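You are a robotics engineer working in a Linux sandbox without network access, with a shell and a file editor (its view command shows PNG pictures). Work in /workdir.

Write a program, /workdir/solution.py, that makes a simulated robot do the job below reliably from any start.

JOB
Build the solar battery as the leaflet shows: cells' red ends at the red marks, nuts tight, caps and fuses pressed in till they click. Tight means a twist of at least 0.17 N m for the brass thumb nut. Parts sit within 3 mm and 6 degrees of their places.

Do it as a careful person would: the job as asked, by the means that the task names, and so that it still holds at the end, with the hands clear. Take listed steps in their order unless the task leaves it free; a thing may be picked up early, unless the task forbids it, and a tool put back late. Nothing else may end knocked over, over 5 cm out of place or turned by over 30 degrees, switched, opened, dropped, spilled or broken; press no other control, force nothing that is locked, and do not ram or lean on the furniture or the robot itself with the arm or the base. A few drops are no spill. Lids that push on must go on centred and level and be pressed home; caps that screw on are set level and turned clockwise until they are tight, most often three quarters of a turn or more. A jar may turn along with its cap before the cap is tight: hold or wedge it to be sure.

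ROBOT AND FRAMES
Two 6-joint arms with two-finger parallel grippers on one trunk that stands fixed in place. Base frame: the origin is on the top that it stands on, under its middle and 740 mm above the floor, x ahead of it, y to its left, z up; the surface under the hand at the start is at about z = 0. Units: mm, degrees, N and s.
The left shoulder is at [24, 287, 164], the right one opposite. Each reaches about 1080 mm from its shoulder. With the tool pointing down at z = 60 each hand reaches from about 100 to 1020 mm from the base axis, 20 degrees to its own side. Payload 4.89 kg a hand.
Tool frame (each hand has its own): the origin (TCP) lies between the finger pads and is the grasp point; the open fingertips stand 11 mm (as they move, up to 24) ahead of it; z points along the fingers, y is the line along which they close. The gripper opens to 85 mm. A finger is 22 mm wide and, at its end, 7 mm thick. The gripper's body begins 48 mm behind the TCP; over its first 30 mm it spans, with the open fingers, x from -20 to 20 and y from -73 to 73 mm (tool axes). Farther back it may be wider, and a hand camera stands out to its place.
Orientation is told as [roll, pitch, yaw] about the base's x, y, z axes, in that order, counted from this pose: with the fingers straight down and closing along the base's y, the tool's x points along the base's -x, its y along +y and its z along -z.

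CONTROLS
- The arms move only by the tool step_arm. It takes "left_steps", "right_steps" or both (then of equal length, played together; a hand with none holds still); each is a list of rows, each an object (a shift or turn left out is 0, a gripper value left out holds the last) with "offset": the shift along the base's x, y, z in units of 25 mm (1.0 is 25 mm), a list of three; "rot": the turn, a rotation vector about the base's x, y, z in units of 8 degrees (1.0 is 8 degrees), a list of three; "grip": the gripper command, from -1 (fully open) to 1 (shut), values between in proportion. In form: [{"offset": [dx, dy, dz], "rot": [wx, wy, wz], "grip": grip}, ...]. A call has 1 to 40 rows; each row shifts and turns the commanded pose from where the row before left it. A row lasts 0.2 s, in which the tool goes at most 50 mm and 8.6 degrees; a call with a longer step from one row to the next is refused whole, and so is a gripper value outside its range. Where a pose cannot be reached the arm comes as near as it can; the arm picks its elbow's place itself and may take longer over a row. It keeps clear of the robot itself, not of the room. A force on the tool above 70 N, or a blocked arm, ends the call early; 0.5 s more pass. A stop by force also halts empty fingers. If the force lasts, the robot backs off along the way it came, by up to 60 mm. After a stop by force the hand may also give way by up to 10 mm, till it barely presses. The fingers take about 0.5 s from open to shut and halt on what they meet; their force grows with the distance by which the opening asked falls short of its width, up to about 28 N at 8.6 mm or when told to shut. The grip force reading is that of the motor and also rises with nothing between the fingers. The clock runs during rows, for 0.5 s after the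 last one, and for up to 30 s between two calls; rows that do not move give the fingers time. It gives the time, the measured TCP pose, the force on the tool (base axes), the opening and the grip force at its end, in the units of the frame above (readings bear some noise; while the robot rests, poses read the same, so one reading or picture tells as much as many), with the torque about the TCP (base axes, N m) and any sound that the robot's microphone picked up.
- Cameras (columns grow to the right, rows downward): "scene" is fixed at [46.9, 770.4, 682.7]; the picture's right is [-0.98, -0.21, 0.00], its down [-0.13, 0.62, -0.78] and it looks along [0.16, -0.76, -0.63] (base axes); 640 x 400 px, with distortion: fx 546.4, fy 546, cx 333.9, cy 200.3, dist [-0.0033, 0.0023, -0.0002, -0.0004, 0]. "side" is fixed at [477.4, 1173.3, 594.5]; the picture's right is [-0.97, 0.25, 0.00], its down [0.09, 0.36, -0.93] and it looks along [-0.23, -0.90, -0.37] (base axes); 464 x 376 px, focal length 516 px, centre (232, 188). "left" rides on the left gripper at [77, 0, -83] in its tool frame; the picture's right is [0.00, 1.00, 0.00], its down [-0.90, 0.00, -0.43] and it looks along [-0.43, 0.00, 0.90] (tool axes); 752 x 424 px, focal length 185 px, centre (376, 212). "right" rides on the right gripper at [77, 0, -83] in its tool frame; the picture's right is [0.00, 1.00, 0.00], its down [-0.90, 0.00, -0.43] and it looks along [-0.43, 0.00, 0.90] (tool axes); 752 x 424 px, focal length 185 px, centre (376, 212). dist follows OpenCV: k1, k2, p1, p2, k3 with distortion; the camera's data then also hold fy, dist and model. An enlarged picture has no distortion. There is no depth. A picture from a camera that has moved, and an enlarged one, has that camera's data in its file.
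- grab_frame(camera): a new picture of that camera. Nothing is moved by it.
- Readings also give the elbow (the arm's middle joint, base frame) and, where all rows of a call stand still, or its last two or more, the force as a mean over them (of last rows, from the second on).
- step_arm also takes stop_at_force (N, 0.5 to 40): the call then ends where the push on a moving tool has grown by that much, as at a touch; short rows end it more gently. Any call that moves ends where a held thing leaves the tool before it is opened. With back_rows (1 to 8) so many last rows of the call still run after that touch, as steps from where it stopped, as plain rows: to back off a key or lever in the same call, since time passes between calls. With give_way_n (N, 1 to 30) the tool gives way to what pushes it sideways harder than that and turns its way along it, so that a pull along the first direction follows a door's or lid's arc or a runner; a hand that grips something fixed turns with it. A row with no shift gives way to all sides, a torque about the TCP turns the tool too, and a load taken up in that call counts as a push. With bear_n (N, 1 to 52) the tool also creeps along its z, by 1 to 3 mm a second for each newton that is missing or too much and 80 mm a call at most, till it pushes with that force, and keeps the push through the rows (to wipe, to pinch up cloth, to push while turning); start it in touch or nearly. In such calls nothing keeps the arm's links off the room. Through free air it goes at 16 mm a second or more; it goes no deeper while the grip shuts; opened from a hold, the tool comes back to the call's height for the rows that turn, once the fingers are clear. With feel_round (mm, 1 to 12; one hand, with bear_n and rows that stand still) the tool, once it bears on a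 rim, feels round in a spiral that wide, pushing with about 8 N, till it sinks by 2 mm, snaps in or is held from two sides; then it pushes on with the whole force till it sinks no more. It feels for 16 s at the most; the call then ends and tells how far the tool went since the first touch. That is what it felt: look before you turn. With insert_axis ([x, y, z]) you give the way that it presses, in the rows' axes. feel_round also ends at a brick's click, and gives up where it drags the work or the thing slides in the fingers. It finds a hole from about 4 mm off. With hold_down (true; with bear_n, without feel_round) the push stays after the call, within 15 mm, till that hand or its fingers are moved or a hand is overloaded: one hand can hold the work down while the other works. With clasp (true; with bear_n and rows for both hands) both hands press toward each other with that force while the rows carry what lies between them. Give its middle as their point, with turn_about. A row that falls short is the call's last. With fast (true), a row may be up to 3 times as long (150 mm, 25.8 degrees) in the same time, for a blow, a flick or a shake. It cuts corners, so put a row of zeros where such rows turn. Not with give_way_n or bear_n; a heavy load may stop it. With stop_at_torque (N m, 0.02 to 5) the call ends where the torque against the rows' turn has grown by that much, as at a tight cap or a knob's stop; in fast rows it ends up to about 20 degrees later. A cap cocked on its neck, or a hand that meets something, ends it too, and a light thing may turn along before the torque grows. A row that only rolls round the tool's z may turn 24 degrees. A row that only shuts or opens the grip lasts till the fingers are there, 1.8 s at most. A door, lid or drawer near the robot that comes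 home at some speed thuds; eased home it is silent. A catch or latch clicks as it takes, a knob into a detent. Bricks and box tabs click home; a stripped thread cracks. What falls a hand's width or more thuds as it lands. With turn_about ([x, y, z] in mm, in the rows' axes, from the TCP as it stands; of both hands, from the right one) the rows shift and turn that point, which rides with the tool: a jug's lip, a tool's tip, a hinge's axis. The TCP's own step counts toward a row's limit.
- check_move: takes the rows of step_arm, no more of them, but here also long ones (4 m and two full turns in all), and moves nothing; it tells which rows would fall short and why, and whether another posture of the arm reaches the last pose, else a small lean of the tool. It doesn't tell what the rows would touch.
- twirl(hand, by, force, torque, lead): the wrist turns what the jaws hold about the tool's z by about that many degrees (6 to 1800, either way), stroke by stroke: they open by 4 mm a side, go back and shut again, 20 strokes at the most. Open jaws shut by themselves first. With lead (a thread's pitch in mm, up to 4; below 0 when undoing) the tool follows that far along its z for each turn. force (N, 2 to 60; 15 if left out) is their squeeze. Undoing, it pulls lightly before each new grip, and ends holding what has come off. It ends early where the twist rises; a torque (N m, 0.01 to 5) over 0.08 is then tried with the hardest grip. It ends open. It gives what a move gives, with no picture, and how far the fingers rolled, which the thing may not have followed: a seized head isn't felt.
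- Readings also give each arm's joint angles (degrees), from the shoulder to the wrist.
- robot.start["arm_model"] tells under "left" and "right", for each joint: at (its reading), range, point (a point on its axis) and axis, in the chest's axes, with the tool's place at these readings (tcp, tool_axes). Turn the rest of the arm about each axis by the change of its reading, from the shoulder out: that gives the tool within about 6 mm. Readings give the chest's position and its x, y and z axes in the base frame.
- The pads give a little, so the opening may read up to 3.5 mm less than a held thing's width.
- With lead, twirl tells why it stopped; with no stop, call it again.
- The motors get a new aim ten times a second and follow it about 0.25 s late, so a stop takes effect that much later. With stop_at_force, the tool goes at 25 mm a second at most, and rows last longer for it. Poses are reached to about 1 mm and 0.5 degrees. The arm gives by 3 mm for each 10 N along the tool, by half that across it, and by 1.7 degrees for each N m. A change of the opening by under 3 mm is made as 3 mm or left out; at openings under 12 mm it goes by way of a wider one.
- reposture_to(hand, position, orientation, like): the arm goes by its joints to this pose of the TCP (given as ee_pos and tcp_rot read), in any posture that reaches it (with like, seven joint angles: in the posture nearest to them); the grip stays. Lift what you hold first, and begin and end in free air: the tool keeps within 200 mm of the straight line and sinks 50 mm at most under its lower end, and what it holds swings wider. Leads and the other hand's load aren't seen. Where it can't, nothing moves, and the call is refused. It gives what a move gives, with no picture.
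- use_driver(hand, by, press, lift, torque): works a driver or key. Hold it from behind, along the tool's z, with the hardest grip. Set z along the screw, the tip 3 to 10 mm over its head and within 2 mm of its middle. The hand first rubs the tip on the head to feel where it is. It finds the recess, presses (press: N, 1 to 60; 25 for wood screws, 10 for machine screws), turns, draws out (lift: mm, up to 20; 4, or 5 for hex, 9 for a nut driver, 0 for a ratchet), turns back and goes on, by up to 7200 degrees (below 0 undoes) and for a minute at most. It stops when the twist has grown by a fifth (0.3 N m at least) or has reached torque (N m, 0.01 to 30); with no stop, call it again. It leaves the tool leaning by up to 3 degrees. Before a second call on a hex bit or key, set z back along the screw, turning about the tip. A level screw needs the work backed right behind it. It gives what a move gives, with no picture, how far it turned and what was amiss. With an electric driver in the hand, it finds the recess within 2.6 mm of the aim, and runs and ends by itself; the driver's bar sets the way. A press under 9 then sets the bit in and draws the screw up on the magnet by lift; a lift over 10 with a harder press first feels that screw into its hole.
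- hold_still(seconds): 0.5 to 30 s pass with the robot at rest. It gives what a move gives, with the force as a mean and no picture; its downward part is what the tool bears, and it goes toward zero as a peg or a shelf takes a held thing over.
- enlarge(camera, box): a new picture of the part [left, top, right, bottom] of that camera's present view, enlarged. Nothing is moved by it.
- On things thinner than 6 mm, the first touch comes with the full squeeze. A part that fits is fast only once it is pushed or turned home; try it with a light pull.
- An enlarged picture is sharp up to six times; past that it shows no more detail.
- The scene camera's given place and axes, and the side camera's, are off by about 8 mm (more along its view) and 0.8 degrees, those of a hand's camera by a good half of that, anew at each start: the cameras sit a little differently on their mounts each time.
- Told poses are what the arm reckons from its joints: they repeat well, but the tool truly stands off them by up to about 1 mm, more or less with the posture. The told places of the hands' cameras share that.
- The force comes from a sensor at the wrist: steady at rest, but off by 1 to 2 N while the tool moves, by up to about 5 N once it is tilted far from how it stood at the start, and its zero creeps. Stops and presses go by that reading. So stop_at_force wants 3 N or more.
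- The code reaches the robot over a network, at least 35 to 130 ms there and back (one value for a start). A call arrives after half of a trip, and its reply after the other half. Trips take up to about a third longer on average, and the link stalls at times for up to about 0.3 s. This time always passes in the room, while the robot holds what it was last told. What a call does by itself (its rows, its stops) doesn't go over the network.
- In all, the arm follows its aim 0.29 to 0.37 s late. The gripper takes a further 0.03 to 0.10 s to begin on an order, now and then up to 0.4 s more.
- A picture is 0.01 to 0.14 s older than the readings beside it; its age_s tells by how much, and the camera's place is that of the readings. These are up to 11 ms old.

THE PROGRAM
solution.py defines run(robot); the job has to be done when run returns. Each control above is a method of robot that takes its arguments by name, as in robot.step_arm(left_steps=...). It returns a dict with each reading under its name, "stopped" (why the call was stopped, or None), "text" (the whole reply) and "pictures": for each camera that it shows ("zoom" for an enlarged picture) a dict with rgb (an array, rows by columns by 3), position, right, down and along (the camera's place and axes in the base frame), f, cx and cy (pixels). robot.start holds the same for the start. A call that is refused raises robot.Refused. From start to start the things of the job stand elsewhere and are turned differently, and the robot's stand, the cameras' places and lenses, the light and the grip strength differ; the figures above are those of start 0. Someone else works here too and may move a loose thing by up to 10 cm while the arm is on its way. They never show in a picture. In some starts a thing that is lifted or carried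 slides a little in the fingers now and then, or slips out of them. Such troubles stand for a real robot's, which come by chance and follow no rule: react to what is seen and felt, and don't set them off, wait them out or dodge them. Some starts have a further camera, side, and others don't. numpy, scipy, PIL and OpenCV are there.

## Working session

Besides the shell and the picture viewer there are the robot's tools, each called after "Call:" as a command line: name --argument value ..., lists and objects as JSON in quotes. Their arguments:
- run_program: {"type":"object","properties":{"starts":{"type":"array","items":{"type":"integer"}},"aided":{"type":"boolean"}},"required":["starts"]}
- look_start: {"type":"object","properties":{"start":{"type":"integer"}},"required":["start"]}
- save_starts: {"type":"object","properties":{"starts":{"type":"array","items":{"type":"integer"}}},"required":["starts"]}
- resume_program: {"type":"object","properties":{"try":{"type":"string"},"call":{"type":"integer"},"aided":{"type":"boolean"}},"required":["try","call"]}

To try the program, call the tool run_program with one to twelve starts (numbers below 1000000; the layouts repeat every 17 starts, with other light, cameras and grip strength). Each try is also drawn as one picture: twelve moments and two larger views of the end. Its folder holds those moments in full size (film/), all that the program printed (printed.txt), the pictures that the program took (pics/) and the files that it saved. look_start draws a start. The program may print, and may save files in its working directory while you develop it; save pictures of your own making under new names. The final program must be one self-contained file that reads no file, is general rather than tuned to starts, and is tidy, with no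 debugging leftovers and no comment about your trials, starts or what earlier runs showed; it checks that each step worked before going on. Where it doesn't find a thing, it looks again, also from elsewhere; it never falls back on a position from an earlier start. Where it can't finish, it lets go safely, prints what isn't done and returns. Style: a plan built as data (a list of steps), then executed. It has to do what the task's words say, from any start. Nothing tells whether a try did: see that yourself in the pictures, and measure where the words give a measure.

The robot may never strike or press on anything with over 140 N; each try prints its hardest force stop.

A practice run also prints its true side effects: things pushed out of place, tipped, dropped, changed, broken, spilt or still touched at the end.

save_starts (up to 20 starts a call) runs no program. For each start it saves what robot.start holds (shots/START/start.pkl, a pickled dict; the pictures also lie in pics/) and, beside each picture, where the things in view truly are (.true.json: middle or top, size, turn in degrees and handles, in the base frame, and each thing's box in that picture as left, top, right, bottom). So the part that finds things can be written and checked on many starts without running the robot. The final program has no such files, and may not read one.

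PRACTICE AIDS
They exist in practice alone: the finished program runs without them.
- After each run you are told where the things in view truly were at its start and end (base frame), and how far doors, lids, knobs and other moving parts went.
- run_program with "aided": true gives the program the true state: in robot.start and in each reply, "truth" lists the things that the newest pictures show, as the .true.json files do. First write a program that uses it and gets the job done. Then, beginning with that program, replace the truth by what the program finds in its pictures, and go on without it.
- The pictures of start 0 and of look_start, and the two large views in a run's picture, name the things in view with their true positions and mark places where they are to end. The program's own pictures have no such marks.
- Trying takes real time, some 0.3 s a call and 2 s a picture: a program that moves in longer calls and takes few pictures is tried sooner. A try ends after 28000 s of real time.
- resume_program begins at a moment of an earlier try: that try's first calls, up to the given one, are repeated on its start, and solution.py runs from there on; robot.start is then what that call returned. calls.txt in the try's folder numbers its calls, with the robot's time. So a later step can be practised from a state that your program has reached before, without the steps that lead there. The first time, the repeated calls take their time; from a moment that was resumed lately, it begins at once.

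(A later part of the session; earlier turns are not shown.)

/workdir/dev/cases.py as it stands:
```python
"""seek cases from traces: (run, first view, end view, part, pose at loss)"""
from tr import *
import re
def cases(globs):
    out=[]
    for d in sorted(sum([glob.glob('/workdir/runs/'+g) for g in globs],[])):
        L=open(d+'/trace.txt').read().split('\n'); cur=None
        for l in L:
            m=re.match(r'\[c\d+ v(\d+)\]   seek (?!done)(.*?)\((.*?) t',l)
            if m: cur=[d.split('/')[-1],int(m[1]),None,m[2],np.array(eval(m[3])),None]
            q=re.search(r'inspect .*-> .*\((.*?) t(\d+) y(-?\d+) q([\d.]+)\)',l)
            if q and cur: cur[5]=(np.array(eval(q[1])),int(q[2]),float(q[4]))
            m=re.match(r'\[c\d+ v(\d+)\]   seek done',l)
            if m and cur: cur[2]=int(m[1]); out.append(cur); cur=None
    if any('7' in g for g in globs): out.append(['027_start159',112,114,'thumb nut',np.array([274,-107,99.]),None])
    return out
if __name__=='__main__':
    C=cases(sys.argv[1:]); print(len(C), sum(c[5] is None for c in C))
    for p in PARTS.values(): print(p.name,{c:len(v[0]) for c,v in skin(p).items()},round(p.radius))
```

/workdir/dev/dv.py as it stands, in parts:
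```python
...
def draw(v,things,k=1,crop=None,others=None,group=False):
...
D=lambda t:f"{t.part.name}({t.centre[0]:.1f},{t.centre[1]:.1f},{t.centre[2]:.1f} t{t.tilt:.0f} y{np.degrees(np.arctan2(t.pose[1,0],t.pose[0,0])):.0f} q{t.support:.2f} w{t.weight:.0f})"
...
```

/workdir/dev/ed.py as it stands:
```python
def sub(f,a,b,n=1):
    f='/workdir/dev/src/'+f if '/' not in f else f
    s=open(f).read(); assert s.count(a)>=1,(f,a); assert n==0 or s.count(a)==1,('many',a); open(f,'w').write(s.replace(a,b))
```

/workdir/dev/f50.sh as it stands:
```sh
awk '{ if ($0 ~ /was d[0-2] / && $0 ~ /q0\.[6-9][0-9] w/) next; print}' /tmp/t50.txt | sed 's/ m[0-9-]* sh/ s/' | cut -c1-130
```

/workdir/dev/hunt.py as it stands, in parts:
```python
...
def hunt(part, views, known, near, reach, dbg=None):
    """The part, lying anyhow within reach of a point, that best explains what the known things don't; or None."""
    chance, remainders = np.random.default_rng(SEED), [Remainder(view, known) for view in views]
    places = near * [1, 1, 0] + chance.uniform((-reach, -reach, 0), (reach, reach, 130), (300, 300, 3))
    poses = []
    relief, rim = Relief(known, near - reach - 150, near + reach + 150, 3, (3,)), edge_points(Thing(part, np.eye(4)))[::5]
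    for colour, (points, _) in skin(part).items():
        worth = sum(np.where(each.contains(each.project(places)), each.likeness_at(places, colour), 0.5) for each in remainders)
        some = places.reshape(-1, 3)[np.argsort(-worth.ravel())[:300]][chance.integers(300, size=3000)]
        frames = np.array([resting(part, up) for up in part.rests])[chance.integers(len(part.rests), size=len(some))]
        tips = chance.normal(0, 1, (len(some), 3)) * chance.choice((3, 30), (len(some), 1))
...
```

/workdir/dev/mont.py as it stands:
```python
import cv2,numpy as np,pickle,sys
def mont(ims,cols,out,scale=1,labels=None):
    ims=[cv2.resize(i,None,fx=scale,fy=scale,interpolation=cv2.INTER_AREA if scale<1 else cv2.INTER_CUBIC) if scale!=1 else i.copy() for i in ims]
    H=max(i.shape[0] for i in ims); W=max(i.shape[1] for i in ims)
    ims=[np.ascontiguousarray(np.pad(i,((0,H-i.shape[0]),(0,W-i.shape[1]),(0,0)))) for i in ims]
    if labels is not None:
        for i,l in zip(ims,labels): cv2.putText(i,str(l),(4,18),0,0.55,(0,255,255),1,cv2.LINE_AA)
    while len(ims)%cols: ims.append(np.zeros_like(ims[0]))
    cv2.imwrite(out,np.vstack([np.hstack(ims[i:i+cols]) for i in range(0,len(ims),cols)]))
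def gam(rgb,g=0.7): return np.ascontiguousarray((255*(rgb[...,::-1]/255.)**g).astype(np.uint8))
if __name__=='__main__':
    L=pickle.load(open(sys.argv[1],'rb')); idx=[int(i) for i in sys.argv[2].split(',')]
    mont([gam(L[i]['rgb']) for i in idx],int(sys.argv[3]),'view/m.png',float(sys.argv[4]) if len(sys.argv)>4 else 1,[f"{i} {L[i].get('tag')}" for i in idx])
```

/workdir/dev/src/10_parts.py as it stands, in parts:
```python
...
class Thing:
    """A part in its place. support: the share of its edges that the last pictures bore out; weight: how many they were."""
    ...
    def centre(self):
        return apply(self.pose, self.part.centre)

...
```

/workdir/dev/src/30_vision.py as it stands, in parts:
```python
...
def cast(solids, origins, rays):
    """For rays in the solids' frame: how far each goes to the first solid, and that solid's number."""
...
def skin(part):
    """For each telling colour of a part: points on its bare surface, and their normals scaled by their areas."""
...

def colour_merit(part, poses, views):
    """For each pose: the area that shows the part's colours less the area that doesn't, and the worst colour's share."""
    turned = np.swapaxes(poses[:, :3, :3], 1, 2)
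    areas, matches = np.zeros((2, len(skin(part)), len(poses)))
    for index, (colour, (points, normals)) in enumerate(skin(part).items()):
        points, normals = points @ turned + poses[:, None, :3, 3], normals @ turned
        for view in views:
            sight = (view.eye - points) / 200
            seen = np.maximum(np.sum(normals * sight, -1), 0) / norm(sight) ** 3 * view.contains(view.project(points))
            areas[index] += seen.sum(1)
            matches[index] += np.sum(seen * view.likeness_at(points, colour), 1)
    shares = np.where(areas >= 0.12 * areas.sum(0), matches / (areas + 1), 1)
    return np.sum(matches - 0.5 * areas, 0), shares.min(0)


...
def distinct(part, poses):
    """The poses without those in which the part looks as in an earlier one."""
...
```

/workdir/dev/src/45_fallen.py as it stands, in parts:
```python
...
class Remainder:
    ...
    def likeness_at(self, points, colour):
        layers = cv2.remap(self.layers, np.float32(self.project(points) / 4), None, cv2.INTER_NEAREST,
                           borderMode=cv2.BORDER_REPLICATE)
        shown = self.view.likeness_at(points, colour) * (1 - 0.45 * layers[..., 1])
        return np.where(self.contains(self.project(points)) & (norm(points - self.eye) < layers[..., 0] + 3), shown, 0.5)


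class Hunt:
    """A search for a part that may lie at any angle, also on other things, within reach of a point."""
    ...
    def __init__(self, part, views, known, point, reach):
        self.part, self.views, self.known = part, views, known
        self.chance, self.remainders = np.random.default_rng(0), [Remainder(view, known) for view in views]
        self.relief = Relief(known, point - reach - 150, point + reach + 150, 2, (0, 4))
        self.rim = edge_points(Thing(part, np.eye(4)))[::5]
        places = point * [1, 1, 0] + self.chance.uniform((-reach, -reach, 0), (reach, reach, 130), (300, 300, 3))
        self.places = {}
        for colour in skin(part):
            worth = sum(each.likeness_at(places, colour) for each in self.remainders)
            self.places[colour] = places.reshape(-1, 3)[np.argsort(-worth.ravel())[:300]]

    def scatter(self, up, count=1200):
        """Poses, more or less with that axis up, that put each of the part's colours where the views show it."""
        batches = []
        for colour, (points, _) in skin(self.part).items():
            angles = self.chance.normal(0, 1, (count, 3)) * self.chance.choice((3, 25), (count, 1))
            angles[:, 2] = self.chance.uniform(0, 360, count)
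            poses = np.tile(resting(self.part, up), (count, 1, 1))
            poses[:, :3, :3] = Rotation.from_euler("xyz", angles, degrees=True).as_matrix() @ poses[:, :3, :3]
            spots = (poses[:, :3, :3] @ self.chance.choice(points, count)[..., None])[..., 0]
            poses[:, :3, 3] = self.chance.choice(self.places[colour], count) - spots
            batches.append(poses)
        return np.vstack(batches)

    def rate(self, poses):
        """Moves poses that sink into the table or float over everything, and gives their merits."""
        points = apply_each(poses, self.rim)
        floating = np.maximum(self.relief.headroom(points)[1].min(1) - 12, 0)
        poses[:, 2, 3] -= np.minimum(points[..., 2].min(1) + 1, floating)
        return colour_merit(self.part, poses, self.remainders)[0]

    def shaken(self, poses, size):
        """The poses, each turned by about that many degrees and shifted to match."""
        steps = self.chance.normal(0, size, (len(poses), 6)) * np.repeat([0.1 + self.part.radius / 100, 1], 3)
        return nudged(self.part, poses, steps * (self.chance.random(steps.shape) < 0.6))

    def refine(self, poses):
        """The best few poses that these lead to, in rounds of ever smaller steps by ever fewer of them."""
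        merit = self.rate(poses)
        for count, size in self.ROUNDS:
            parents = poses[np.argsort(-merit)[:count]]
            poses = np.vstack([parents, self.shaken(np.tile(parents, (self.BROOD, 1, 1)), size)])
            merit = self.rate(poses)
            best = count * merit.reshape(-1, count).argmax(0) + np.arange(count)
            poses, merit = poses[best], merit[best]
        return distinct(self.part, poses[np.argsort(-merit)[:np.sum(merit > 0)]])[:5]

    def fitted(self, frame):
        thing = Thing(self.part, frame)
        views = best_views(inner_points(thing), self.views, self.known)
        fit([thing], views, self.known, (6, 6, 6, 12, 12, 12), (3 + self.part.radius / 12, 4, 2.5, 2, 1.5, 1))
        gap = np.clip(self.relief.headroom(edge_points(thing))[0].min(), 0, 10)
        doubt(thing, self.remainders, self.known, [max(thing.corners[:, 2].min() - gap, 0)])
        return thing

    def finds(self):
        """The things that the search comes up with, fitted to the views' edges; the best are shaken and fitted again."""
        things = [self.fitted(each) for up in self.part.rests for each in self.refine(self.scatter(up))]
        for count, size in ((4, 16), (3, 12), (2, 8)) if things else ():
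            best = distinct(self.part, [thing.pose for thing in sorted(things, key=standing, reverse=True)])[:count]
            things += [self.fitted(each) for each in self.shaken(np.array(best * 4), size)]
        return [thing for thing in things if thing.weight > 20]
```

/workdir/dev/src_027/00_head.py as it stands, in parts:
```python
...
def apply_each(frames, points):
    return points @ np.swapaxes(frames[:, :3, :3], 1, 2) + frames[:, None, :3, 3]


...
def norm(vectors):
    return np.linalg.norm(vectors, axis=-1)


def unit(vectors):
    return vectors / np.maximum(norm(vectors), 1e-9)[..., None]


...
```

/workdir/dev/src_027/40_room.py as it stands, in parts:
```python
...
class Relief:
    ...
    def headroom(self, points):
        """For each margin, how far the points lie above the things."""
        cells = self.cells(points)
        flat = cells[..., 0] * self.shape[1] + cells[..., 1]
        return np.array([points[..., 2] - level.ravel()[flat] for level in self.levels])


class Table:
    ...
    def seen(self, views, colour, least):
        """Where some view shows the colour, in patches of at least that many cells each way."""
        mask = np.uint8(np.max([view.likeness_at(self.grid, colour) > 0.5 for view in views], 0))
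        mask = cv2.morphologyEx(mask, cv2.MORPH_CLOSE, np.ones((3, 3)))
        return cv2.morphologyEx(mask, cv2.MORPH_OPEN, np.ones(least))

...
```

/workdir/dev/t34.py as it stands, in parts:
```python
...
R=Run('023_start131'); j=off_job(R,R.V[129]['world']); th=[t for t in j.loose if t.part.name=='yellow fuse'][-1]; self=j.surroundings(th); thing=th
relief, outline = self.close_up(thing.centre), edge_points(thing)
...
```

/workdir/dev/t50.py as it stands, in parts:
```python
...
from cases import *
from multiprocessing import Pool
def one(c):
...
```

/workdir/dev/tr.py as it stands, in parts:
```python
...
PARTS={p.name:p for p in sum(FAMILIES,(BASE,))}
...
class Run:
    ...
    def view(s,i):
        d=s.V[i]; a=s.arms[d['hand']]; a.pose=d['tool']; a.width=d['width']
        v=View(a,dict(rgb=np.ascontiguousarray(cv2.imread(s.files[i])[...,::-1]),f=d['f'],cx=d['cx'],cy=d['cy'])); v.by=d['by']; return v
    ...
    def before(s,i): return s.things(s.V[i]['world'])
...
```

```bash
cd /workdir/dev; cp -r src /tmp/src_a; python3 - <<'E'
from ed import sub
sub('45_fallen.py','''    def scatter(self, up, count=1200):
        """Poses, more or less with that axis up, that put each of the part's colours where the views show it."""
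        batches = []
        for colour, (points, _) in skin(self.part).items():
            angles = self.chance.normal(0, 1, (count, 3)) * self.chance.choice((3, 25), (count, 1))
''','''    def scatter(self, up, askew, count=1000):
        """Poses with that axis up, or more or less so, that put each of the part's colours where the views show it."""
        batches = []
        for colour, (points, _) in skin(self.part).items():
            angles = self.chance.normal(0, 22 * askew, (count, 3))
''')
sub('45_fallen.py','''    def rate(self, poses):
        """Moves poses that sink into the table or float over everything, and gives their merits."""
        points = apply_each(poses, self.rim)
        floating = np.maximum(self.relief.headroom(points)[1].min(1) - 12, 0)
        poses[:, 2, 3] -= np.minimum(points[..., 2].min(1) + 1, floating)
''','''    def rate(self, poses, askew):
        """Sets the poses down on what is under them, with some play if they are askew, and gives their merits."""
        points = apply_each(poses, self.rim)
        exact, rough = self.relief.headroom(points).min(-1)
        poses[:, 2, 3] -= np.minimum(points[..., 2].min(1) + 1, np.maximum(rough - 12, 0)) if askew else exact
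''')
sub('45_fallen.py','''    def shaken(self, poses, size):
        """The poses, each turned by about that many degrees and shifted to match."""
        steps = self.chance.normal(0, size, (len(poses), 6)) * np.repeat([0.1 + self.part.radius / 100, 1], 3)
''','''    def shaken(self, poses, size, askew):
        """The poses, each turned by about that many degrees and shifted to match."""
        steps = self.chance.normal(0, size, (len(poses), 6)) * np.r_[[0.1 + self.part.radius / 100] * 3, askew, askew, 1]
''')
sub('45_fallen.py','''    def refine(self, poses):
        """The best few poses that these lead to, in rounds of ever smaller steps by ever fewer of them."""
        merit = self.rate(poses)
''','''    def best_poses(self, up, askew):
        """The best few poses that scattered ones lead to, in rounds of ever smaller steps by ever fewer of them."""
        poses = self.scatter(up, askew)
        merit = self.rate(poses, askew)
''')
sub('45_fallen.py','(self.BROOD, 1, 1)), size)])\n            merit = self.rate(poses)','(self.BROOD, 1, 1)), size, askew)])\n            merit = self.rate(poses, askew)')
sub('45_fallen.py','[:np.sum(merit > 0)]])[:5]','[:np.sum(merit > 0)]])[:4]')
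sub('45_fallen.py','''    def fitted(self, frame):
''','''    def fitted(self, frame, askew):
''')
sub('45_fallen.py','(6, 6, 6, 12, 12, 12), (3 +','(6, 6, 6, 12, 12, 12) if askew else (6, 6, 2, 0.5, 0.5, 12), (3 +')
sub('45_fallen.py','''        things = [self.fitted(each) for up in self.part.rests for each in self.refine(self.scatter(up))]
''','''        things = [self.fitted(each, askew) for up in self.part.rests for askew in (0, 1) for each in self.best_poses(up, askew)]
''')
sub('45_fallen.py','[self.fitted(each) for each in self.shaken(np.array(best * 4), size)]','[self.fitted(each, 1) for each in self.shaken(np.array(best * 4), size, 1)]')
sub('45_fallen.py','np.random.default_rng(0)','np.random.default_rng(SEED)')
sub('30_vision.py','''def colour_merit(part, poses, views):''','''SIGHTS = unit(np.array([each for each in itertools.product((-2, -1, 0, 1, 2), repeat=3) if max(map(abs, each)) == 2], float))


@functools.lru_cache(None)
def exposure(part, colour):
    """For each line of sight, which of the part's points of that colour are not hidden by the part itself."""
    points, normals = skin(part)[colour]
    lines = np.broadcast_to(SIGHTS[:, None], (len(SIGHTS), *points.shape))
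    return np.isinf(cast(part.solids, points + unit(normals) / 2, lines)[0]) | (SIGHTS @ normals.T <= 0)


def colour_merit(part, poses, views):''')
sub('30_vision.py','''            areas[index] += seen.sum(1)
''','''            seen *= exposure(part, colour)[np.argmax((sight[:, :1] @ poses[:, :3, :3])[:, 0] @ SIGHTS.T, 1)]
            areas[index] += seen.sum(1)
''')
s=open('t50.py').read()
s=s.replace("from multiprocessing","import os,dv; dv.SEED=int(os.environ.get('SEED',0))\nfrom multiprocessing")
open('t50.py','w').write(s)
E
for s in 0 1; do SEED=$s K="0 12 19 21 22 33 35 43 59 60 61 92 113 116" python3 t50.py all '02[4-7]_*' | sed 's/ m[0-9-]* sh/ s/' | cut -c1-130; done | sort -n -s -k1,1
```

```text
0 024_start102 27 2 green fuse(422.9,-148.6,13.6 t106 y88 q0.78 w90) s5.15 7s was d8 t90 q0.74
0 024_start102 27 2 green fuse(422.9,-148.5,13.3 t106 y88 q0.77 w90) s5.07 8s was d8 t90 q0.74
12 025_start13 103 4 red busbar(269.6,-96.3,96.1 t102 y172 q0.51 w192) s3.94 26s 
12 025_start13 103 4 red busbar(269.6,-96.6,96.4 t105 y173 q0.49 w178) s3.42 30s 
19 025_start13 298 6 black cap(422.8,-122.7,91.9 t177 y101 q0.73 w56) s3.44 15s 
19 025_start13 298 6 black cap(422.4,-121.8,93.0 t0 y-44 q0.82 w32) s3.73 16s 
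21 025_start13 470 2 yellow fuse(383.9,-187.6,16.8 t14 y-164 q0.66 w32) s2.71 8s was d3 t0 q0.63
21 025_start13 470 2 yellow fuse(383.7,-182.9,18.6 t14 y12 q0.80 w31) s3.45 8s was d4 t0 q0.63
22 025_start13 480 6 yellow fuse(276.4,-121.9,90.0 t91 y-12 q0.73 w98) s4.97 19s 
22 025_start13 480 6 yellow fuse(276.2,-121.9,89.9 t92 y-12 q0.73 w96) s4.99 19s 
33 025_start16 215 6 thumb nut(337.9,-154.5,93.7 t16 y-64 q0.47 w122) s2.90 17s 
33 025_start16 215 6 thumb nut(336.1,-155.7,97.4 t146 y-166 q0.52 w126) s3.07 17s 
35 025_start16 257 6 black cap(405.9,-126.1,11.1 t179 y12 q0.68 w92) s3.93 16s 
35 025_start16 257 6 black cap(405.8,-125.9,11.3 t179 y13 q0.70 w82) s3.85 17s 
43 025_start2 195 4 red cap(234.8,-104.8,96.5 t91 y88 q0.65 w40) s2.66 11s was d5 t1 q0.69
43 025_start2 195 4 red cap(231.0,-106.6,101.9 t109 y-138 q0.56 w58) s2.53 11s was d3 t1 q0.69
59 025_start3 274 8 green fuse(478.6,-138.5,16.3 t179 y139 q0.75 w173) s6.28 22s was d0 t180 q0.73
59 025_start3 274 8 green fuse(478.6,-138.5,16.4 t180 y139 q0.76 w172) s6.29 23s was d0 t180 q0.73
60 025_start3 291 6 green fuse(410.0,-97.0,54.0 t94 y127 q0.46 w76) s2.07 18s 
60 025_start3 291 6 green fuse(399.6,-72.5,48.2 t84 y-68 q0.00 w29) s-1.22 17s 
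61 025_start3 321 2 yellow fuse(485.0,-162.5,4.2 t90 y120 q0.77 w151) s6.74 8s was d0 t90 q0.75
61 025_start3 321 2 yellow fuse(485.0,-162.5,4.3 t90 y120 q0.71 w162) s6.23 8s was d0 t90 q0.75
92 025_start8 214 4 yellow fuse(353.7,-172.3,10.1 t109 y-5 q0.58 w150) s4.29 13s 
92 025_start8 214 4 yellow fuse(353.3,-172.1,10.1 t108 y-4 q0.60 w143) s4.45 14s 
113 027_start155 107 4 thumb nut(308.9,268.5,14.5 t55 y156 q0.66 w93) s4.36 12s 
113 027_start155 107 4 thumb nut(308.9,268.6,14.5 t55 y147 q0.67 w93) s4.42 11s 
116 027_start159 112 2 thumb nut(274.1,-106.7,99.3 t146 y15 q0.68 w94) s4.15 7s 
116 027_start159 112 2 thumb nut(274.1,-106.6,98.8 t145 y-137 q0.67 w94) s4.06 8s 
```

```bash
cd /workdir/dev; cat > t54.py <<'E'
from cases import *
import dv; dv.SEED=0
c=cases(['02[4-7]_*'])[int(sys.argv[1])]; run,i0,i1,name,at,found=c; R=Run(run); V=[R.view(i) for i in range(i0,i1)]; A,L=R.before(i0); part=PARTS[name]
L=[t for t in L if not (t.part is part and norm((t.centre-at)[:2])<25)]
print([D(t) for t in L if t.part is part],D(A[0]))
H=Hunt(part,V,A+L,at,150); print(H.places[part.spots[0][0]][:300:30].round())
best=[]
for up in part.rests:
    for askew in (0,1):
        P=H.best_poses(up,askew)
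        for p in P[:2]: t=H.fitted(p,askew); best.append(t); print(up,askew,D(Thing(part,p)),colour_merit(part,p[None],H.remainders)[0].round(),D(t))
t=max(best,key=standing); mont([draw(v,[t]+A,1) for v in V],3,'/workdir/view/m.png',.7,['']*len(V))
E
python3 t54.py 60
```

```text
[] base(347.9,-30.4,50.5 t0 y153 q0.00 w0)
[[ 404. -101.   96.]
 [ 408. -106.   38.]
 [ 455.  -30.   53.]
 [ 287.    8.   82.]
 [ 427.  -24.   84.]
 [ 339.  -77.   69.]
 [ 355. -237.   28.]
 [ 303.  -16.    4.]
 [ 385. -234.   77.]
 [ 446.  -84.   46.]]
[0. 1. 0.] 1 green fuse(422.2,-102.0,59.9 t117 y-38 q0.00 w0) [13.] green fuse(422.2,-102.0,59.9 t117 y-38 q0.00 w0)
[0. 1. 0.] 1 green fuse(422.7,-97.8,50.0 t60 y-4 q0.00 w0) [12.] green fuse(422.7,-97.8,50.0 t60 y-4 q0.00 w0)
[1. 0. 0.] 1 green fuse(400.5,-68.0,26.2 t73 y-75 q0.00 w0) [21.] green fuse(400.5,-68.0,26.2 t73 y-75 q0.00 w0)
[1. 0. 0.] 1 green fuse(416.3,-102.2,48.1 t113 y-141 q0.00 w0) [12.] green fuse(416.3,-102.2,48.1 t113 y-141 q0.00 w0)
[0. 0. 1.] 1 green fuse(391.6,-72.2,44.1 t26 y-100 q0.00 w0) [33.] green fuse(391.6,-72.2,44.1 t26 y-100 q0.00 w0)
[0. 0. 1.] 1 green fuse(418.9,-111.3,49.9 t24 y143 q0.00 w0) [24.] green fuse(418.9,-111.3,49.9 t24 y143 q0.00 w0)
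[-0. -0. -1.] 1 green fuse(378.4,-78.0,66.2 t127 y-59 q0.00 w0) [27.] green fuse(378.4,-78.0,66.2 t127 y-59 q0.00 w0)
[-0. -0. -1.] 1 green fuse(418.6,-111.0,73.0 t168 y-34 q0.00 w0) [24.] green fuse(416.3,-112.5,76.7 t169 y-45 q0.00 w93)
```

```bash
cd /workdir/dev; python3 - <<'E'
from ed import sub
sub('45_fallen.py','''shown = self.view.likeness_at(points, colour) * (1 - 0.45 * layers[..., 1])''','''shown = 0.3 + self.view.likeness_at(points, colour) * (0.7 - 0.47 * layers[..., 1])''')
E
python3 t54.py 60 | tail -14;  for s in 0 1; do SEED=$s K="0 12 19 21 22 33 35 43 59 60 61 92 113 116" python3 t50.py all '02[4-7]_*' | sed 's/ m[0-9-]* sh/ s/' | cut -c1-130; done | sort -n -s -k1,1
```

```text
[0. 1. 0.] 1 green fuse(416.3,-105.2,82.2 t32 y-36 q0.00 w0) [369.] green fuse(417.3,-105.0,83.5 t32 y-41 q0.00 w107)
[0. 1. 0.] 1 green fuse(409.0,-104.9,87.3 t160 y139 q0.00 w0) [310.] green fuse(410.9,-103.9,89.5 t153 y150 q0.31 w192)
[1. 0. 0.] 0 green fuse(422.6,-111.0,97.9 t90 y-38 q0.00 w0) [484.] green fuse(422.4,-111.4,93.7 t90 y-125 q0.26 w134)
[1. 0. 0.] 0 green fuse(413.7,-105.5,106.6 t90 y142 q0.00 w0) [474.] green fuse(413.3,-106.5,103.1 t90 y96 q0.32 w101)
[1. 0. 0.] 1 green fuse(410.2,-100.2,94.9 t93 y-53 q0.00 w0) [514.] green fuse(408.3,-99.2,92.2 t98 y-61 q0.44 w144)
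[1. 0. 0.] 1 green fuse(419.7,-111.2,93.2 t78 y7 q0.00 w0) [440.] green fuse(421.2,-111.5,92.1 t82 y-11 q0.35 w140)
[0. 0. 1.] 0 green fuse(418.9,-109.0,100.4 t0 y-39 q0.00 w0) [497.] green fuse(416.2,-106.2,91.0 t1 y-38 q0.49 w94)
[0. 0. 1.] 0 green fuse(415.6,-107.2,104.6 t0 y-38 q0.00 w0) [456.] green fuse(416.3,-106.3,91.5 t1 y-38 q0.49 w104)
[0. 0. 1.] 1 green fuse(414.1,-101.9,82.7 t18 y144 q0.00 w0) [507.] green fuse(414.4,-101.9,79.9 t10 y144 q0.00 w82)
[0. 0. 1.] 1 green fuse(415.3,-102.5,90.4 t20 y140 q0.00 w0) [467.] green fuse(417.0,-105.4,84.2 t27 y142 q0.35 w117)
[-0. -0. -1.] 0 green fuse(418.0,-108.8,114.0 t180 y-38 q0.00 w0) [500.] green fuse(416.2,-106.4,105.9 t179 y-38 q0.47 w185)
[-0. -0. -1.] 0 green fuse(421.2,-108.4,100.4 t180 y143 q0.00 w0) [439.] green fuse(416.3,-106.2,101.2 t179 y142 q0.57 w170)
[-0. -0. -1.] 1 green fuse(417.2,-106.3,102.5 t170 y144 q0.00 w0) [711.] green fuse(416.1,-106.5,101.6 t177 y142 q0.55 w172)
[-0. -0. -1.] 1 green fuse(416.6,-105.9,102.0 t173 y-40 q0.00 w0) [710.] green fuse(416.2,-106.5,101.6 t177 y-38 q0.55 w179)
0 024_start102 27 2 green fuse(423.0,-148.5,13.0 t106 y88 q0.77 w90) s5.12 8s was d8 t90 q0.74
0 024_start102 27 2 green fuse(423.0,-148.4,12.7 t106 y88 q0.79 w88) s5.17 8s was d7 t90 q0.74
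12 025_start13 103 4 red busbar(269.6,-96.3,96.1 t102 y172 q0.53 w191) s4.19 31s 
12 025_start13 103 4 red busbar(269.7,-97.0,96.2 t106 y173 q0.58 w191) s4.83 29s 
19 025_start13 298 6 black cap(434.4,-84.1,90.6 t62 y161 q0.41 w43) s1.28 17s 
19 025_start13 298 6 black cap(430.9,-81.3,86.8 t45 y2 q0.45 w34) s1.38 15s 
21 025_start13 470 2 yellow fuse(380.9,-184.6,16.3 t103 y85 q0.79 w34) s3.21 7s was d3 t0 q0.63
21 025_start13 470 2 yellow fuse(383.5,-187.6,14.5 t30 y-167 q0.79 w32) s3.37 8s was d2 t0 q0.63
22 025_start13 480 6 yellow fuse(276.2,-121.9,89.8 t92 y169 q0.73 w96) s4.96 18s 
22 025_start13 480 6 yellow fuse(276.5,-121.9,90.5 t90 y168 q0.74 w101) s5.22 19s 
33 025_start16 215 6 thumb nut(337.9,-154.7,93.1 t18 y-60 q0.47 w120) s2.91 17s 
33 025_start16 215 6 thumb nut(338.1,-154.3,94.2 t16 y-100 q0.47 w122) s2.89 18s 
35 025_start16 257 6 black cap(405.8,-125.9,11.4 t179 y-179 q0.69 w86) s3.93 16s 
35 025_start16 257 6 black cap(404.6,-120.2,18.5 t122 y-118 q0.52 w101) s2.85 15s 
43 025_start2 195 4 red cap(233.8,-105.1,98.2 t95 y92 q0.64 w44) s2.72 12s was d4 t1 q0.69
43 025_start2 195 4 red cap(233.3,-106.5,101.3 t8 y32 q0.62 w41) s2.73 11s was d1 t1 q0.69
59 025_start3 274 8 green fuse(478.6,-138.5,16.4 t180 y139 q0.76 w174) s6.31 27s was d0 t180 q0.73
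59 025_start3 274 8 green fuse(478.5,-138.4,16.1 t178 y-41 q0.75 w176) s6.34 25s was d1 t180 q0.73
60 025_start3 291 6 green fuse(416.2,-106.4,101.3 t178 y142 q0.57 w204) s4.47 21s 
60 025_start3 291 6 green fuse(416.2,-106.4,101.5 t177 y142 q0.56 w179) s4.08 20s 
61 025_start3 321 2 yellow fuse(485.0,-162.5,4.2 t90 y120 q0.72 w162) s6.32 8s was d0 t90 q0.75
61 025_start3 321 2 yellow fuse(485.0,-162.5,4.3 t90 y120 q0.71 w162) s6.22 8s was d0 t90 q0.75
92 025_start8 214 4 yellow fuse(353.5,-172.4,6.5 t97 y-4 q0.60 w145) s4.45 14s 
92 025_start8 214 4 yellow fuse(353.5,-172.4,6.5 t97 y-4 q0.60 w144) s4.44 14s 
113 027_start155 107 4 thumb nut(308.8,268.5,14.5 t55 y146 q0.67 w92) s4.43 11s 
113 027_start155 107 4 thumb nut(308.8,268.5,14.5 t55 y164 q0.67 w92) s4.42 12s 
116 027_start159 112 2 thumb nut(274.1,-106.6,99.0 t146 y-59 q0.66 w93) s3.96 7s 
116 027_start159 112 2 thumb nut(274.1,-106.6,98.9 t145 y-170 q0.67 w94) s4.00 8s 
```

```bash
cd /workdir/dev; python3 - <<'E'
from ed import sub
sub('45_fallen.py','''    def shaken(self''','''    def ranked(self, poses, merit):
        """The poses, the best first; the best at each place counts double, so that no place crowds out the others."""
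        order = np.argsort(-merit)
        places = apply_each(poses[order], self.part.centre[None])[:, 0] // (2 * self.part.radius)
        leads = np.isin(np.arange(len(order)), np.unique(places, axis=0, return_index=True)[1])
        return poses[order[np.argsort(-merit[order] * (1 + leads))]]

    def shaken(self''')
sub('45_fallen.py','parents = poses[np.argsort(-merit)[:count]]','parents = self.ranked(poses, merit)[:count]')
sub('45_fallen.py','distinct(self.part, poses[np.argsort(-merit)[:np.sum(merit > 0)]])[:4]','distinct(self.part, self.ranked(poses, merit)[:np.sum(merit > 0)])[:5]')
E
for s in 0 1; do SEED=$s K="0 12 19 21 22 33 35 43 59 60 61 92 113 116" python3 t50.py all '02[4-7]_*' | sed 's/ m[0-9-]* sh/ s/' | cut -c1-130; done | sort -n -s -k1,1
```

```text
0 024_start102 27 2 green fuse(425.0,-147.6,7.9 t84 y86 q0.77 w105) s5.59 8s was d2 t90 q0.74
0 024_start102 27 2 green fuse(422.9,-148.5,13.3 t106 y88 q0.79 w88) s5.18 8s was d8 t90 q0.74
12 025_start13 103 4 red busbar(270.0,-96.8,96.5 t106 y-7 q0.55 w190) s4.36 30s 
12 025_start13 103 4 red busbar(269.7,-97.0,96.2 t107 y173 q0.59 w189) s4.93 32s 
19 025_start13 298 6 black cap(422.2,-121.4,93.5 t0 y-174 q0.84 w32) s3.82 17s 
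19 025_start13 298 6 black cap(422.2,-121.6,93.4 t0 y-163 q0.82 w37) s3.96 18s 
21 025_start13 470 2 yellow fuse(380.9,-184.6,16.3 t103 y85 q0.79 w34) s3.21 8s was d3 t0 q0.63
21 025_start13 470 2 yellow fuse(383.1,-179.9,19.1 t23 y-168 q0.83 w31) s3.60 8s was d7 t0 q0.63
22 025_start13 480 6 yellow fuse(276.3,-121.9,90.1 t91 y168 q0.74 w93) s4.96 19s 
22 025_start13 480 6 yellow fuse(276.4,-121.9,90.1 t91 y168 q0.73 w97) s4.98 20s 
33 025_start16 215 6 thumb nut(338.0,-154.6,93.3 t19 y-125 q0.45 w123) s2.74 18s 
33 025_start16 215 6 thumb nut(337.5,-155.3,92.6 t16 y-62 q0.46 w119) s2.75 19s 
35 025_start16 257 6 black cap(405.9,-125.9,10.9 t179 y9 q0.68 w87) s3.82 17s 
35 025_start16 257 6 black cap(405.9,-126.0,11.1 t179 y-163 q0.69 w83) s3.85 18s 
43 025_start2 195 4 red cap(231.2,-106.7,105.7 t59 y-98 q0.63 w41) s2.72 12s was d5 t1 q0.69
43 025_start2 195 4 red cap(231.2,-107.3,102.5 t111 y-96 q0.62 w58) s2.91 13s was d3 t1 q0.69
59 025_start3 274 8 green fuse(478.6,-138.5,16.3 t180 y139 q0.76 w172) s6.32 27s was d0 t180 q0.73
59 025_start3 274 8 green fuse(478.6,-138.6,16.3 t179 y139 q0.76 w174) s6.34 27s was d0 t180 q0.73
60 025_start3 291 6 green fuse(416.3,-106.3,101.3 t178 y-38 q0.58 w208) s4.55 21s 
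60 025_start3 291 6 green fuse(416.2,-106.2,101.1 t179 y-38 q0.57 w168) s4.02 21s 
61 025_start3 321 2 yellow fuse(485.0,-162.5,4.3 t90 y120 q0.71 w162) s6.22 9s was d0 t90 q0.75
61 025_start3 321 2 yellow fuse(485.0,-162.6,4.2 t90 y120 q0.72 w161) s6.29 9s was d0 t90 q0.75
92 025_start8 214 4 yellow fuse(353.7,-172.3,10.1 t109 y-5 q0.60 w150) s4.55 15s 
92 025_start8 214 4 yellow fuse(353.6,-172.0,5.8 t85 y-5 q0.62 w138) s4.63 14s 
113 027_start155 107 4 thumb nut(308.9,268.5,14.4 t55 y9 q0.66 w92) s4.30 11s 
113 027_start155 107 4 thumb nut(308.7,268.5,14.5 t56 y170 q0.65 w93) s4.28 11s 
116 027_start159 112 2 thumb nut(274.1,-106.7,99.3 t146 y14 q0.69 w93) s4.17 8s 
116 027_start159 112 2 thumb nut(274.1,-106.7,99.2 t146 y-142 q0.68 w94) s4.11 7s 
```

```bash
cd /workdir/dev; cp -r src src_027b; grep -n "v10[0-9]\]\|v9[3-9]\]" ../runs/027_start159/trace.txt | cut -c1-210 | head -90
```

```text
334:[c430 v93]      l step_ 4 {'stop_at_force': 6} [245.9,227.1,41.5] [0.,-0.2,8.5] F [0.3,0.3,-0.3] w 39.10
335:[c431 v93]      l step_ 1  [245.9,227.2,41.5] [-0.5,-0.2,8.5] F [0.,0.5,-0.1] w 23.90
336:[c431 v93]   picked thumb nut(246.1,227.0,15.1 t1 y-6 q0.85) w 23.90
337:[c432 v93]      l step_ 2  [245.7,227.1,64.4] [-0.2,-0.3,8.5] F [0.,0.1,-1.5] w 23.90
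338:[c434 v93]      l step_ 39 {'stop_at_force': 10} [490.2,62.9,64.4] [0.,-0.2,-7.5] F [0.,-0.6,-0.5] w 0.00 stopped in row 14 (left hand): the held thing left the tool; the commanded pose is now the measured 
339:[c434 v93]   ! line_up what was held has slipped out
340:[c434 v93]   ! attempt what was held has slipped out
341:[c434 v93] == nut 4
342:[c435 v93]      l step_ 1  [490.4,62.6,64.4] [0.,-0.2,-7.6] F [-0.1,0.,-0.8] w 27.90
343:[c435 v93]   seek thumb nut(490.3,62.9,38.0 t0 y-23 q0.85)
344:[c436 v93]      l step_ 5  [490.2,62.9,155.2] [0.,-0.3,-7.6] F [-0.6,0.,-1.2] w 27.90
345:[c438 v93]      l step_ 12  [590.6,108.1,161.5] [-0.1,0.1,-0.2] F [-0.4,0.2,-1.3] w 85.20
346:[c441 v94]      l step_ 12  [476.8,10.,161.1] [0.,0.,0.3] F [0.8,0.6,-0.6] w 85.20
347:[c442 v95]   inspect thumb nut(490.3,62.9,9.1 t0 y-23 q0.85) -> thumb nut(482.4,72.0,8.6 t0 y-11 q0.84) cpu0.8
348:[c442 v95]   seek done 9
349:[c444 v95]      l step_ 24  [418.2,-17.,160.3] [0.1,0.,-149.9] F [0.8,-0.3,-0.9] w 85.20
350:[c447 v96]      l step_ 12  [467.4,124.9,160.5] [0.2,0.,-149.9] F [-0.2,0.3,-0.1] w 85.20
351:[c448 v97]   inspect thumb nut(482.4,72.0,8.6 t0 y-11 q0.84) -> thumb nut(482.1,71.8,8.9 t0 y0 q0.85) cpu1.3
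352:[c448 v97]   choose left cost 0.01  lean 0.01 0.05 open 39.20 to [320.9,-100.8,90.4] cpu0.5
353:[c450 v97]      l step_ 24  [482.7,71.4,156.] [0.2,0.2,0.2] F [0.4,-0.1,-0.2] w 39.10
354:[c451 v97]      l step_ 21 {'stop_at_force': 8} [482.7,71.5,55.4] [-0.3,0.1,0.6] F [0.2,0.8,-0.1] w 39.10
355:[c453 v98]      l step_ 4 {'stop_at_force': 6} [482.,72.1,35.2] [-0.2,-0.4,0.1] F [0.,0.2,0.1] w 39.10
356:[c454 v98]      l step_ 1  [481.9,72.1,35.3] [-0.2,-0.4,0.1] F [0.2,0.7,0.2] w 22.30
357:[c454 v98]   picked thumb nut(482.2,72.0,9.0 t0 y0 q0.86) w 22.30
358:[c455 v98]      l step_ 2  [481.7,72.2,65.2] [-0.2,-0.4,0.1] F [0.2,0.5,-1.] w 22.30
359:[c457 v98]      l step_ 38 {'stop_at_force': 10} [320.,-101.,153.5] [0.1,-0.5,-47.4] F [0.,-0.1,-1.3] w 22.30
360:[c458 v99]   line_up base [-0.2,0.2,-0.,0.1,-0.1,0.1] 0.72 inhand [0.1,-0.1,0.,-0.,-0.,0.] 0.74 tool [320.6,-100.6,125.7]
361:[c459 v99]      l step_ 3 {'stop_at_force': 10} [320.,-100.8,138.8] [0.1,-0.5,-47.4] F [-0.1,0.4,-0.7] w 22.30
362:[c460 v99]      l step_ 1  [319.8,-101.,139.7] [0.3,0.,-47.4] F [-0.5,-0.2,-0.5] w 22.30
363:[c461 v99]      l step_ 10 {'stop_at_force': 4} [320.3,-100.6,131.7] [0.2,0.,-47.4] F [0.5,0.5,-2.5] w 22.30 stopped in row 7 (left hand): FORCE; the commanded pose now lies on the row's line, as far along 
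364:[c462 v99]      l step_ 10 {'bear_n': 15, 'give_way_n': 3} [320.8,-101.1,130.] [0.1,-0.3,-47.5] F [-1.7,0.4,12.7] w 22.00
365:[c463 v99]      l step_ 1  [320.8,-101.1,130.] [0.1,-0.3,-47.5] F [-0.2,0.,-0.1] w 28.50
366:[c464 v99]      l step_ 2  [319.9,-99.9,157.8] [0.1,-0.3,-47.5] F [-0.1,-0.1,-1.4] w 28.50
367:[c466 v99]      l step_ 12  [320.5,-101.2,158.2] [0.,0.4,-45.1] F [0.,-0.2,-0.5] w 34.40
368:[c467 v99]      l step_ 6 {'stop_at_force': 6} [320.7,-101.3,129.7] [-0.3,0.,-45.1] F [-0.1,0.,-0.4] w 34.40
369:[c468 v99]      l twirl 0 {'by': 1080, 'force': 25, 'torque': 0.25, 'lead': 1.0} [320.8,-101.4,126.8] [-0.5,-0.6,155.4] F [-0.5,0.6,-0.6] w 34.40 fingers rolled: 1060.0 strokes: 7
370:[c469 v99]      l step_ 1  [320.8,-101.2,126.9] [0.3,0.1,155.4] F [0.,0.5,-1.1] w 34.40
371:[c470 v99]      l twirl 0 {'by': 1080, 'force': 25, 'torque': 0.25, 'lead': 0.558043233026487} [320.5,-101.1,124.2] [0.1,0.,155.5] F [-0.6,-0.4,-0.4] w 34.40 fingers rolled: 900.0 strokes: 6
372:[c471 v99]      l step_ 1  [320.4,-101.1,125.7] [0.1,0.,155.5] F [-0.2,0.6,-0.6] w 34.40
373:[c472 v99]      l twirl 0 {'by': 1080, 'force': 25, 'torque': 0.25, 'lead': 0.1} [320.6,-101.4,125.2] [0.1,-0.5,-65.5] F [0.7,0.2,0.1] w 34.40 fingers rolled: 199.0 strokes: 4 stopped: the twist at the wris
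374:[c473 v99]      l step_ 2  [320.8,-101.4,158.6] [0.1,-0.5,-65.5] F [-0.4,0.,-0.5] w 34.40
375:[c475 v99]      l step_ 12  [391.5,-167.,174.2] [0.,0.,-59.9] F [0.,0.4,-0.3] w 84.90
376:[c478 v100]      l step_ 12  [299.4,-136.,174.] [0.1,-0.1,-59.9] F [0.2,0.7,-0.2] w 84.90
377:[c479 v101]   check [-0.3,-0.3,0.1,0.,-0.,0.] 0.75 base [0.1,0.1,-0.2,0.,0.1,0.] 0.78
378:[c479 v101] attempt done True cpu4
379:[c479 v101] == nut 5
380:[c481 v101]      l step_ 19  [320.6,384.1,160.1] [-0.2,0.,30.] F [-0.6,0.2,0.4] w 84.90
381:[c484 v102]      l step_ 12  [272.2,247.9,160.4] [0.,0.,30.] F [-0.5,0.3,-0.3] w 84.90
382:[c485 v103]   inspect thumb nut(256.3,297.5,16.0 t0 y29 q0.85) -> thumb nut(256.4,297.7,15.2 t0 y-0 q0.83) cpu1.1
383:[c485 v103]   choose left cost 1.21  lean 14.99 14.96 open 39.20 to [244.7,-66.6,90.2] cpu0.7
384:[c487 v103]      l step_ 12  [256.1,297.5,157.] [-0.3,-14.9,75.] F [0.1,0.4,-0.9] w 39.10
385:[c488 v103]      l step_ 19 {'stop_at_force': 8} [256.4,297.8,64.1] [-0.3,-14.9,74.9] F [-0.4,0.3,-0.2] w 39.10
386:[c490 v104]      l step_ 5 {'stop_at_force': 6} [255.7,297.2,40.4] [-1.3,-15.5,76.7] F [-0.5,0.3,-0.3] w 39.10
387:[c491 v104]      l step_ 1  [255.5,297.1,40.6] [-1.3,-15.5,76.7] F [-0.2,0.8,-0.7] w 23.90
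388:[c491 v104]   picked thumb nut(256.2,297.8,15.1 t1 y1 q0.81) w 23.90
389:[c492 v104]      l step_ 2  [255.7,297.1,64.3] [-1.3,-15.5,76.7] F [-0.7,-0.1,-1.2] w 23.90
390:[c494 v104]      l step_ 37 {'stop_at_force': 10} [243.3,-66.,151.5] [0.,-15.3,-47.1] F [-0.7,0.1,-1.2] w 23.90
391:[c495 v105]   line_up base [0.2,-0.1,0.,-0.,-0.1,-0.] 0.75 inhand [-0.1,-0.1,0.1,-0.1,-0.1,0.] 0.75 tool [244.3,-66.,124.8]
392:[c496 v105]      l step_ 3 {'stop_at_force': 10} [243.5,-66.3,138.5] [0.,-15.3,-47.1] F [-0.8,0.,-0.6] w 23.90
393:[c497 v105]      l step_ 1  [244.2,-66.2,138.1] [-0.2,-14.8,-47.3] F [-1.,-0.5,-0.6] w 23.90
394:[c498 v105]      l step_ 10 {'stop_at_force': 4} [244.2,-66.1,130.9] [-0.3,-14.8,-47.3] F [-0.1,0.3,1.] w 23.60 stopped in row 7 (left hand): FORCE; the commanded pose now lies on the row's line, as far alo
395:[c499 v105]      l step_ 10 {'bear_n': 15, 'give_way_n': 3} [244.3,-66.,130.8] [-0.1,-15.,-47.4] F [-1.6,2.8,14.8] w 23.60
396:[c500 v105]      l step_ 1  [244.3,-66.,130.8] [-0.1,-15.1,-47.4] F [-0.8,0.3,0.4] w 28.80
397:[c501 v105]      l step_ 2  [244.2,-66.1,162.7] [-0.2,-15.1,-47.4] F [0.4,0.7,-0.4] w 28.80
398:[c503 v105]      l step_ 12  [243.7,-67.,160.] [0.1,0.,-44.9] F [-0.6,0.3,-0.2] w 33.50
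399:[c504 v105]      l step_ 6 {'stop_at_force': 6} [244.6,-66.9,131.4] [0.1,0.,-44.9] F [-0.7,-0.2,-0.7] w 33.50
400:[c505 v105]      l twirl 0 {'by': 1080, 'force': 25, 'torque': 0.25, 'lead': 1.0} [244.5,-66.3,129.5] [0.2,0.5,156.] F [-0.5,0.5,-0.8] w 35.60 fingers rolled: 1060.0 strokes: 7
401:[c506 v105]      l step_ 1  [244.7,-66.4,128.5] [0.1,-0.2,156.] F [-0.5,0.3,-0.1] w 35.60
402:[c507 v105]      l twirl 0 {'by': 1080, 'force': 25, 'torque': 0.25, 'lead': 1.0} [244.2,-66.6,125.8] [-0.1,-0.1,156.2] F [-0.1,0.1,-0.4] w 36.30 fingers rolled: 900.0 strokes: 6
403:[c508 v105]      l step_ 1  [244.2,-66.6,125.8] [-0.1,-0.1,156.2] F [0.,0.,-0.5] w 36.30
404:[c509 v105]      l twirl 0 {'by': 1080, 'force': 25, 'torque': 0.25, 'lead': 0.24868534261348607} [244.2,-66.8,124.8] [0.2,-0.4,-35.7] F [-0.1,0.,0.2] w 35.60 fingers rolled: 236.0 strokes: 4 stopped: the t
405:[c510 v105]      l step_ 2  [244.5,-67.1,160.4] [0.2,-0.5,-35.7] F [-0.5,0.7,-1.2] w 35.60
406:[c512 v105]      l step_ 12  [338.8,-88.8,175.6] [-0.2,0.2,-30.2] F [-0.3,-0.1,-0.2] w 85.20
407:[c515 v106]      l step_ 12  [243.4,-107.1,175.4] [-0.2,0.1,-30.2] F [0.7,-0.6,-0.3] w 85.20
408:[c516 v107]   check [-0.1,-0.2,0.5,-0.,-0.,0.] 0.76 base [-0.1,0.1,0.1,-0.,-0.1,0.2] 0.76
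409:[c516 v107] attempt done True cpu4
410:[c516 v107] == nut 6
411:[c518 v107]      l step_ 23  [265.4,548.1,156.5] [0.,19.9,60.2] F [-0.4,-0.3,0.2] w 85.20
412:[c521 v108]      l step_ 12  [294.1,398.5,156.5] [0.3,19.8,60.2] F [0.,0.3,0.] w 85.20
413:[c522 v109]   inspect thumb nut(232.1,388.9,9.2 t0 y3 q0.80) -> thumb nut(232.0,389.8,9.3 t0 y-17 q0.79) cpu3.2
414:[c522 v109]   choose left cost 2.84  lean 14.99 15.08 open 39.20 to [275.1,-125.1,90.2] cpu0.7
415:[c524 v109]      l step_ 24  [228.2,391.,156.6] [0.1,-15.1,162.5] F [0.1,-0.2,-0.1] w 39.10
416:[c525 v109]      l step_ 20 {'stop_at_force': 8} [228.1,391.4,59.] [0.2,-15.1,162.5] F [0.3,0.2,-0.1] w 39.10
```

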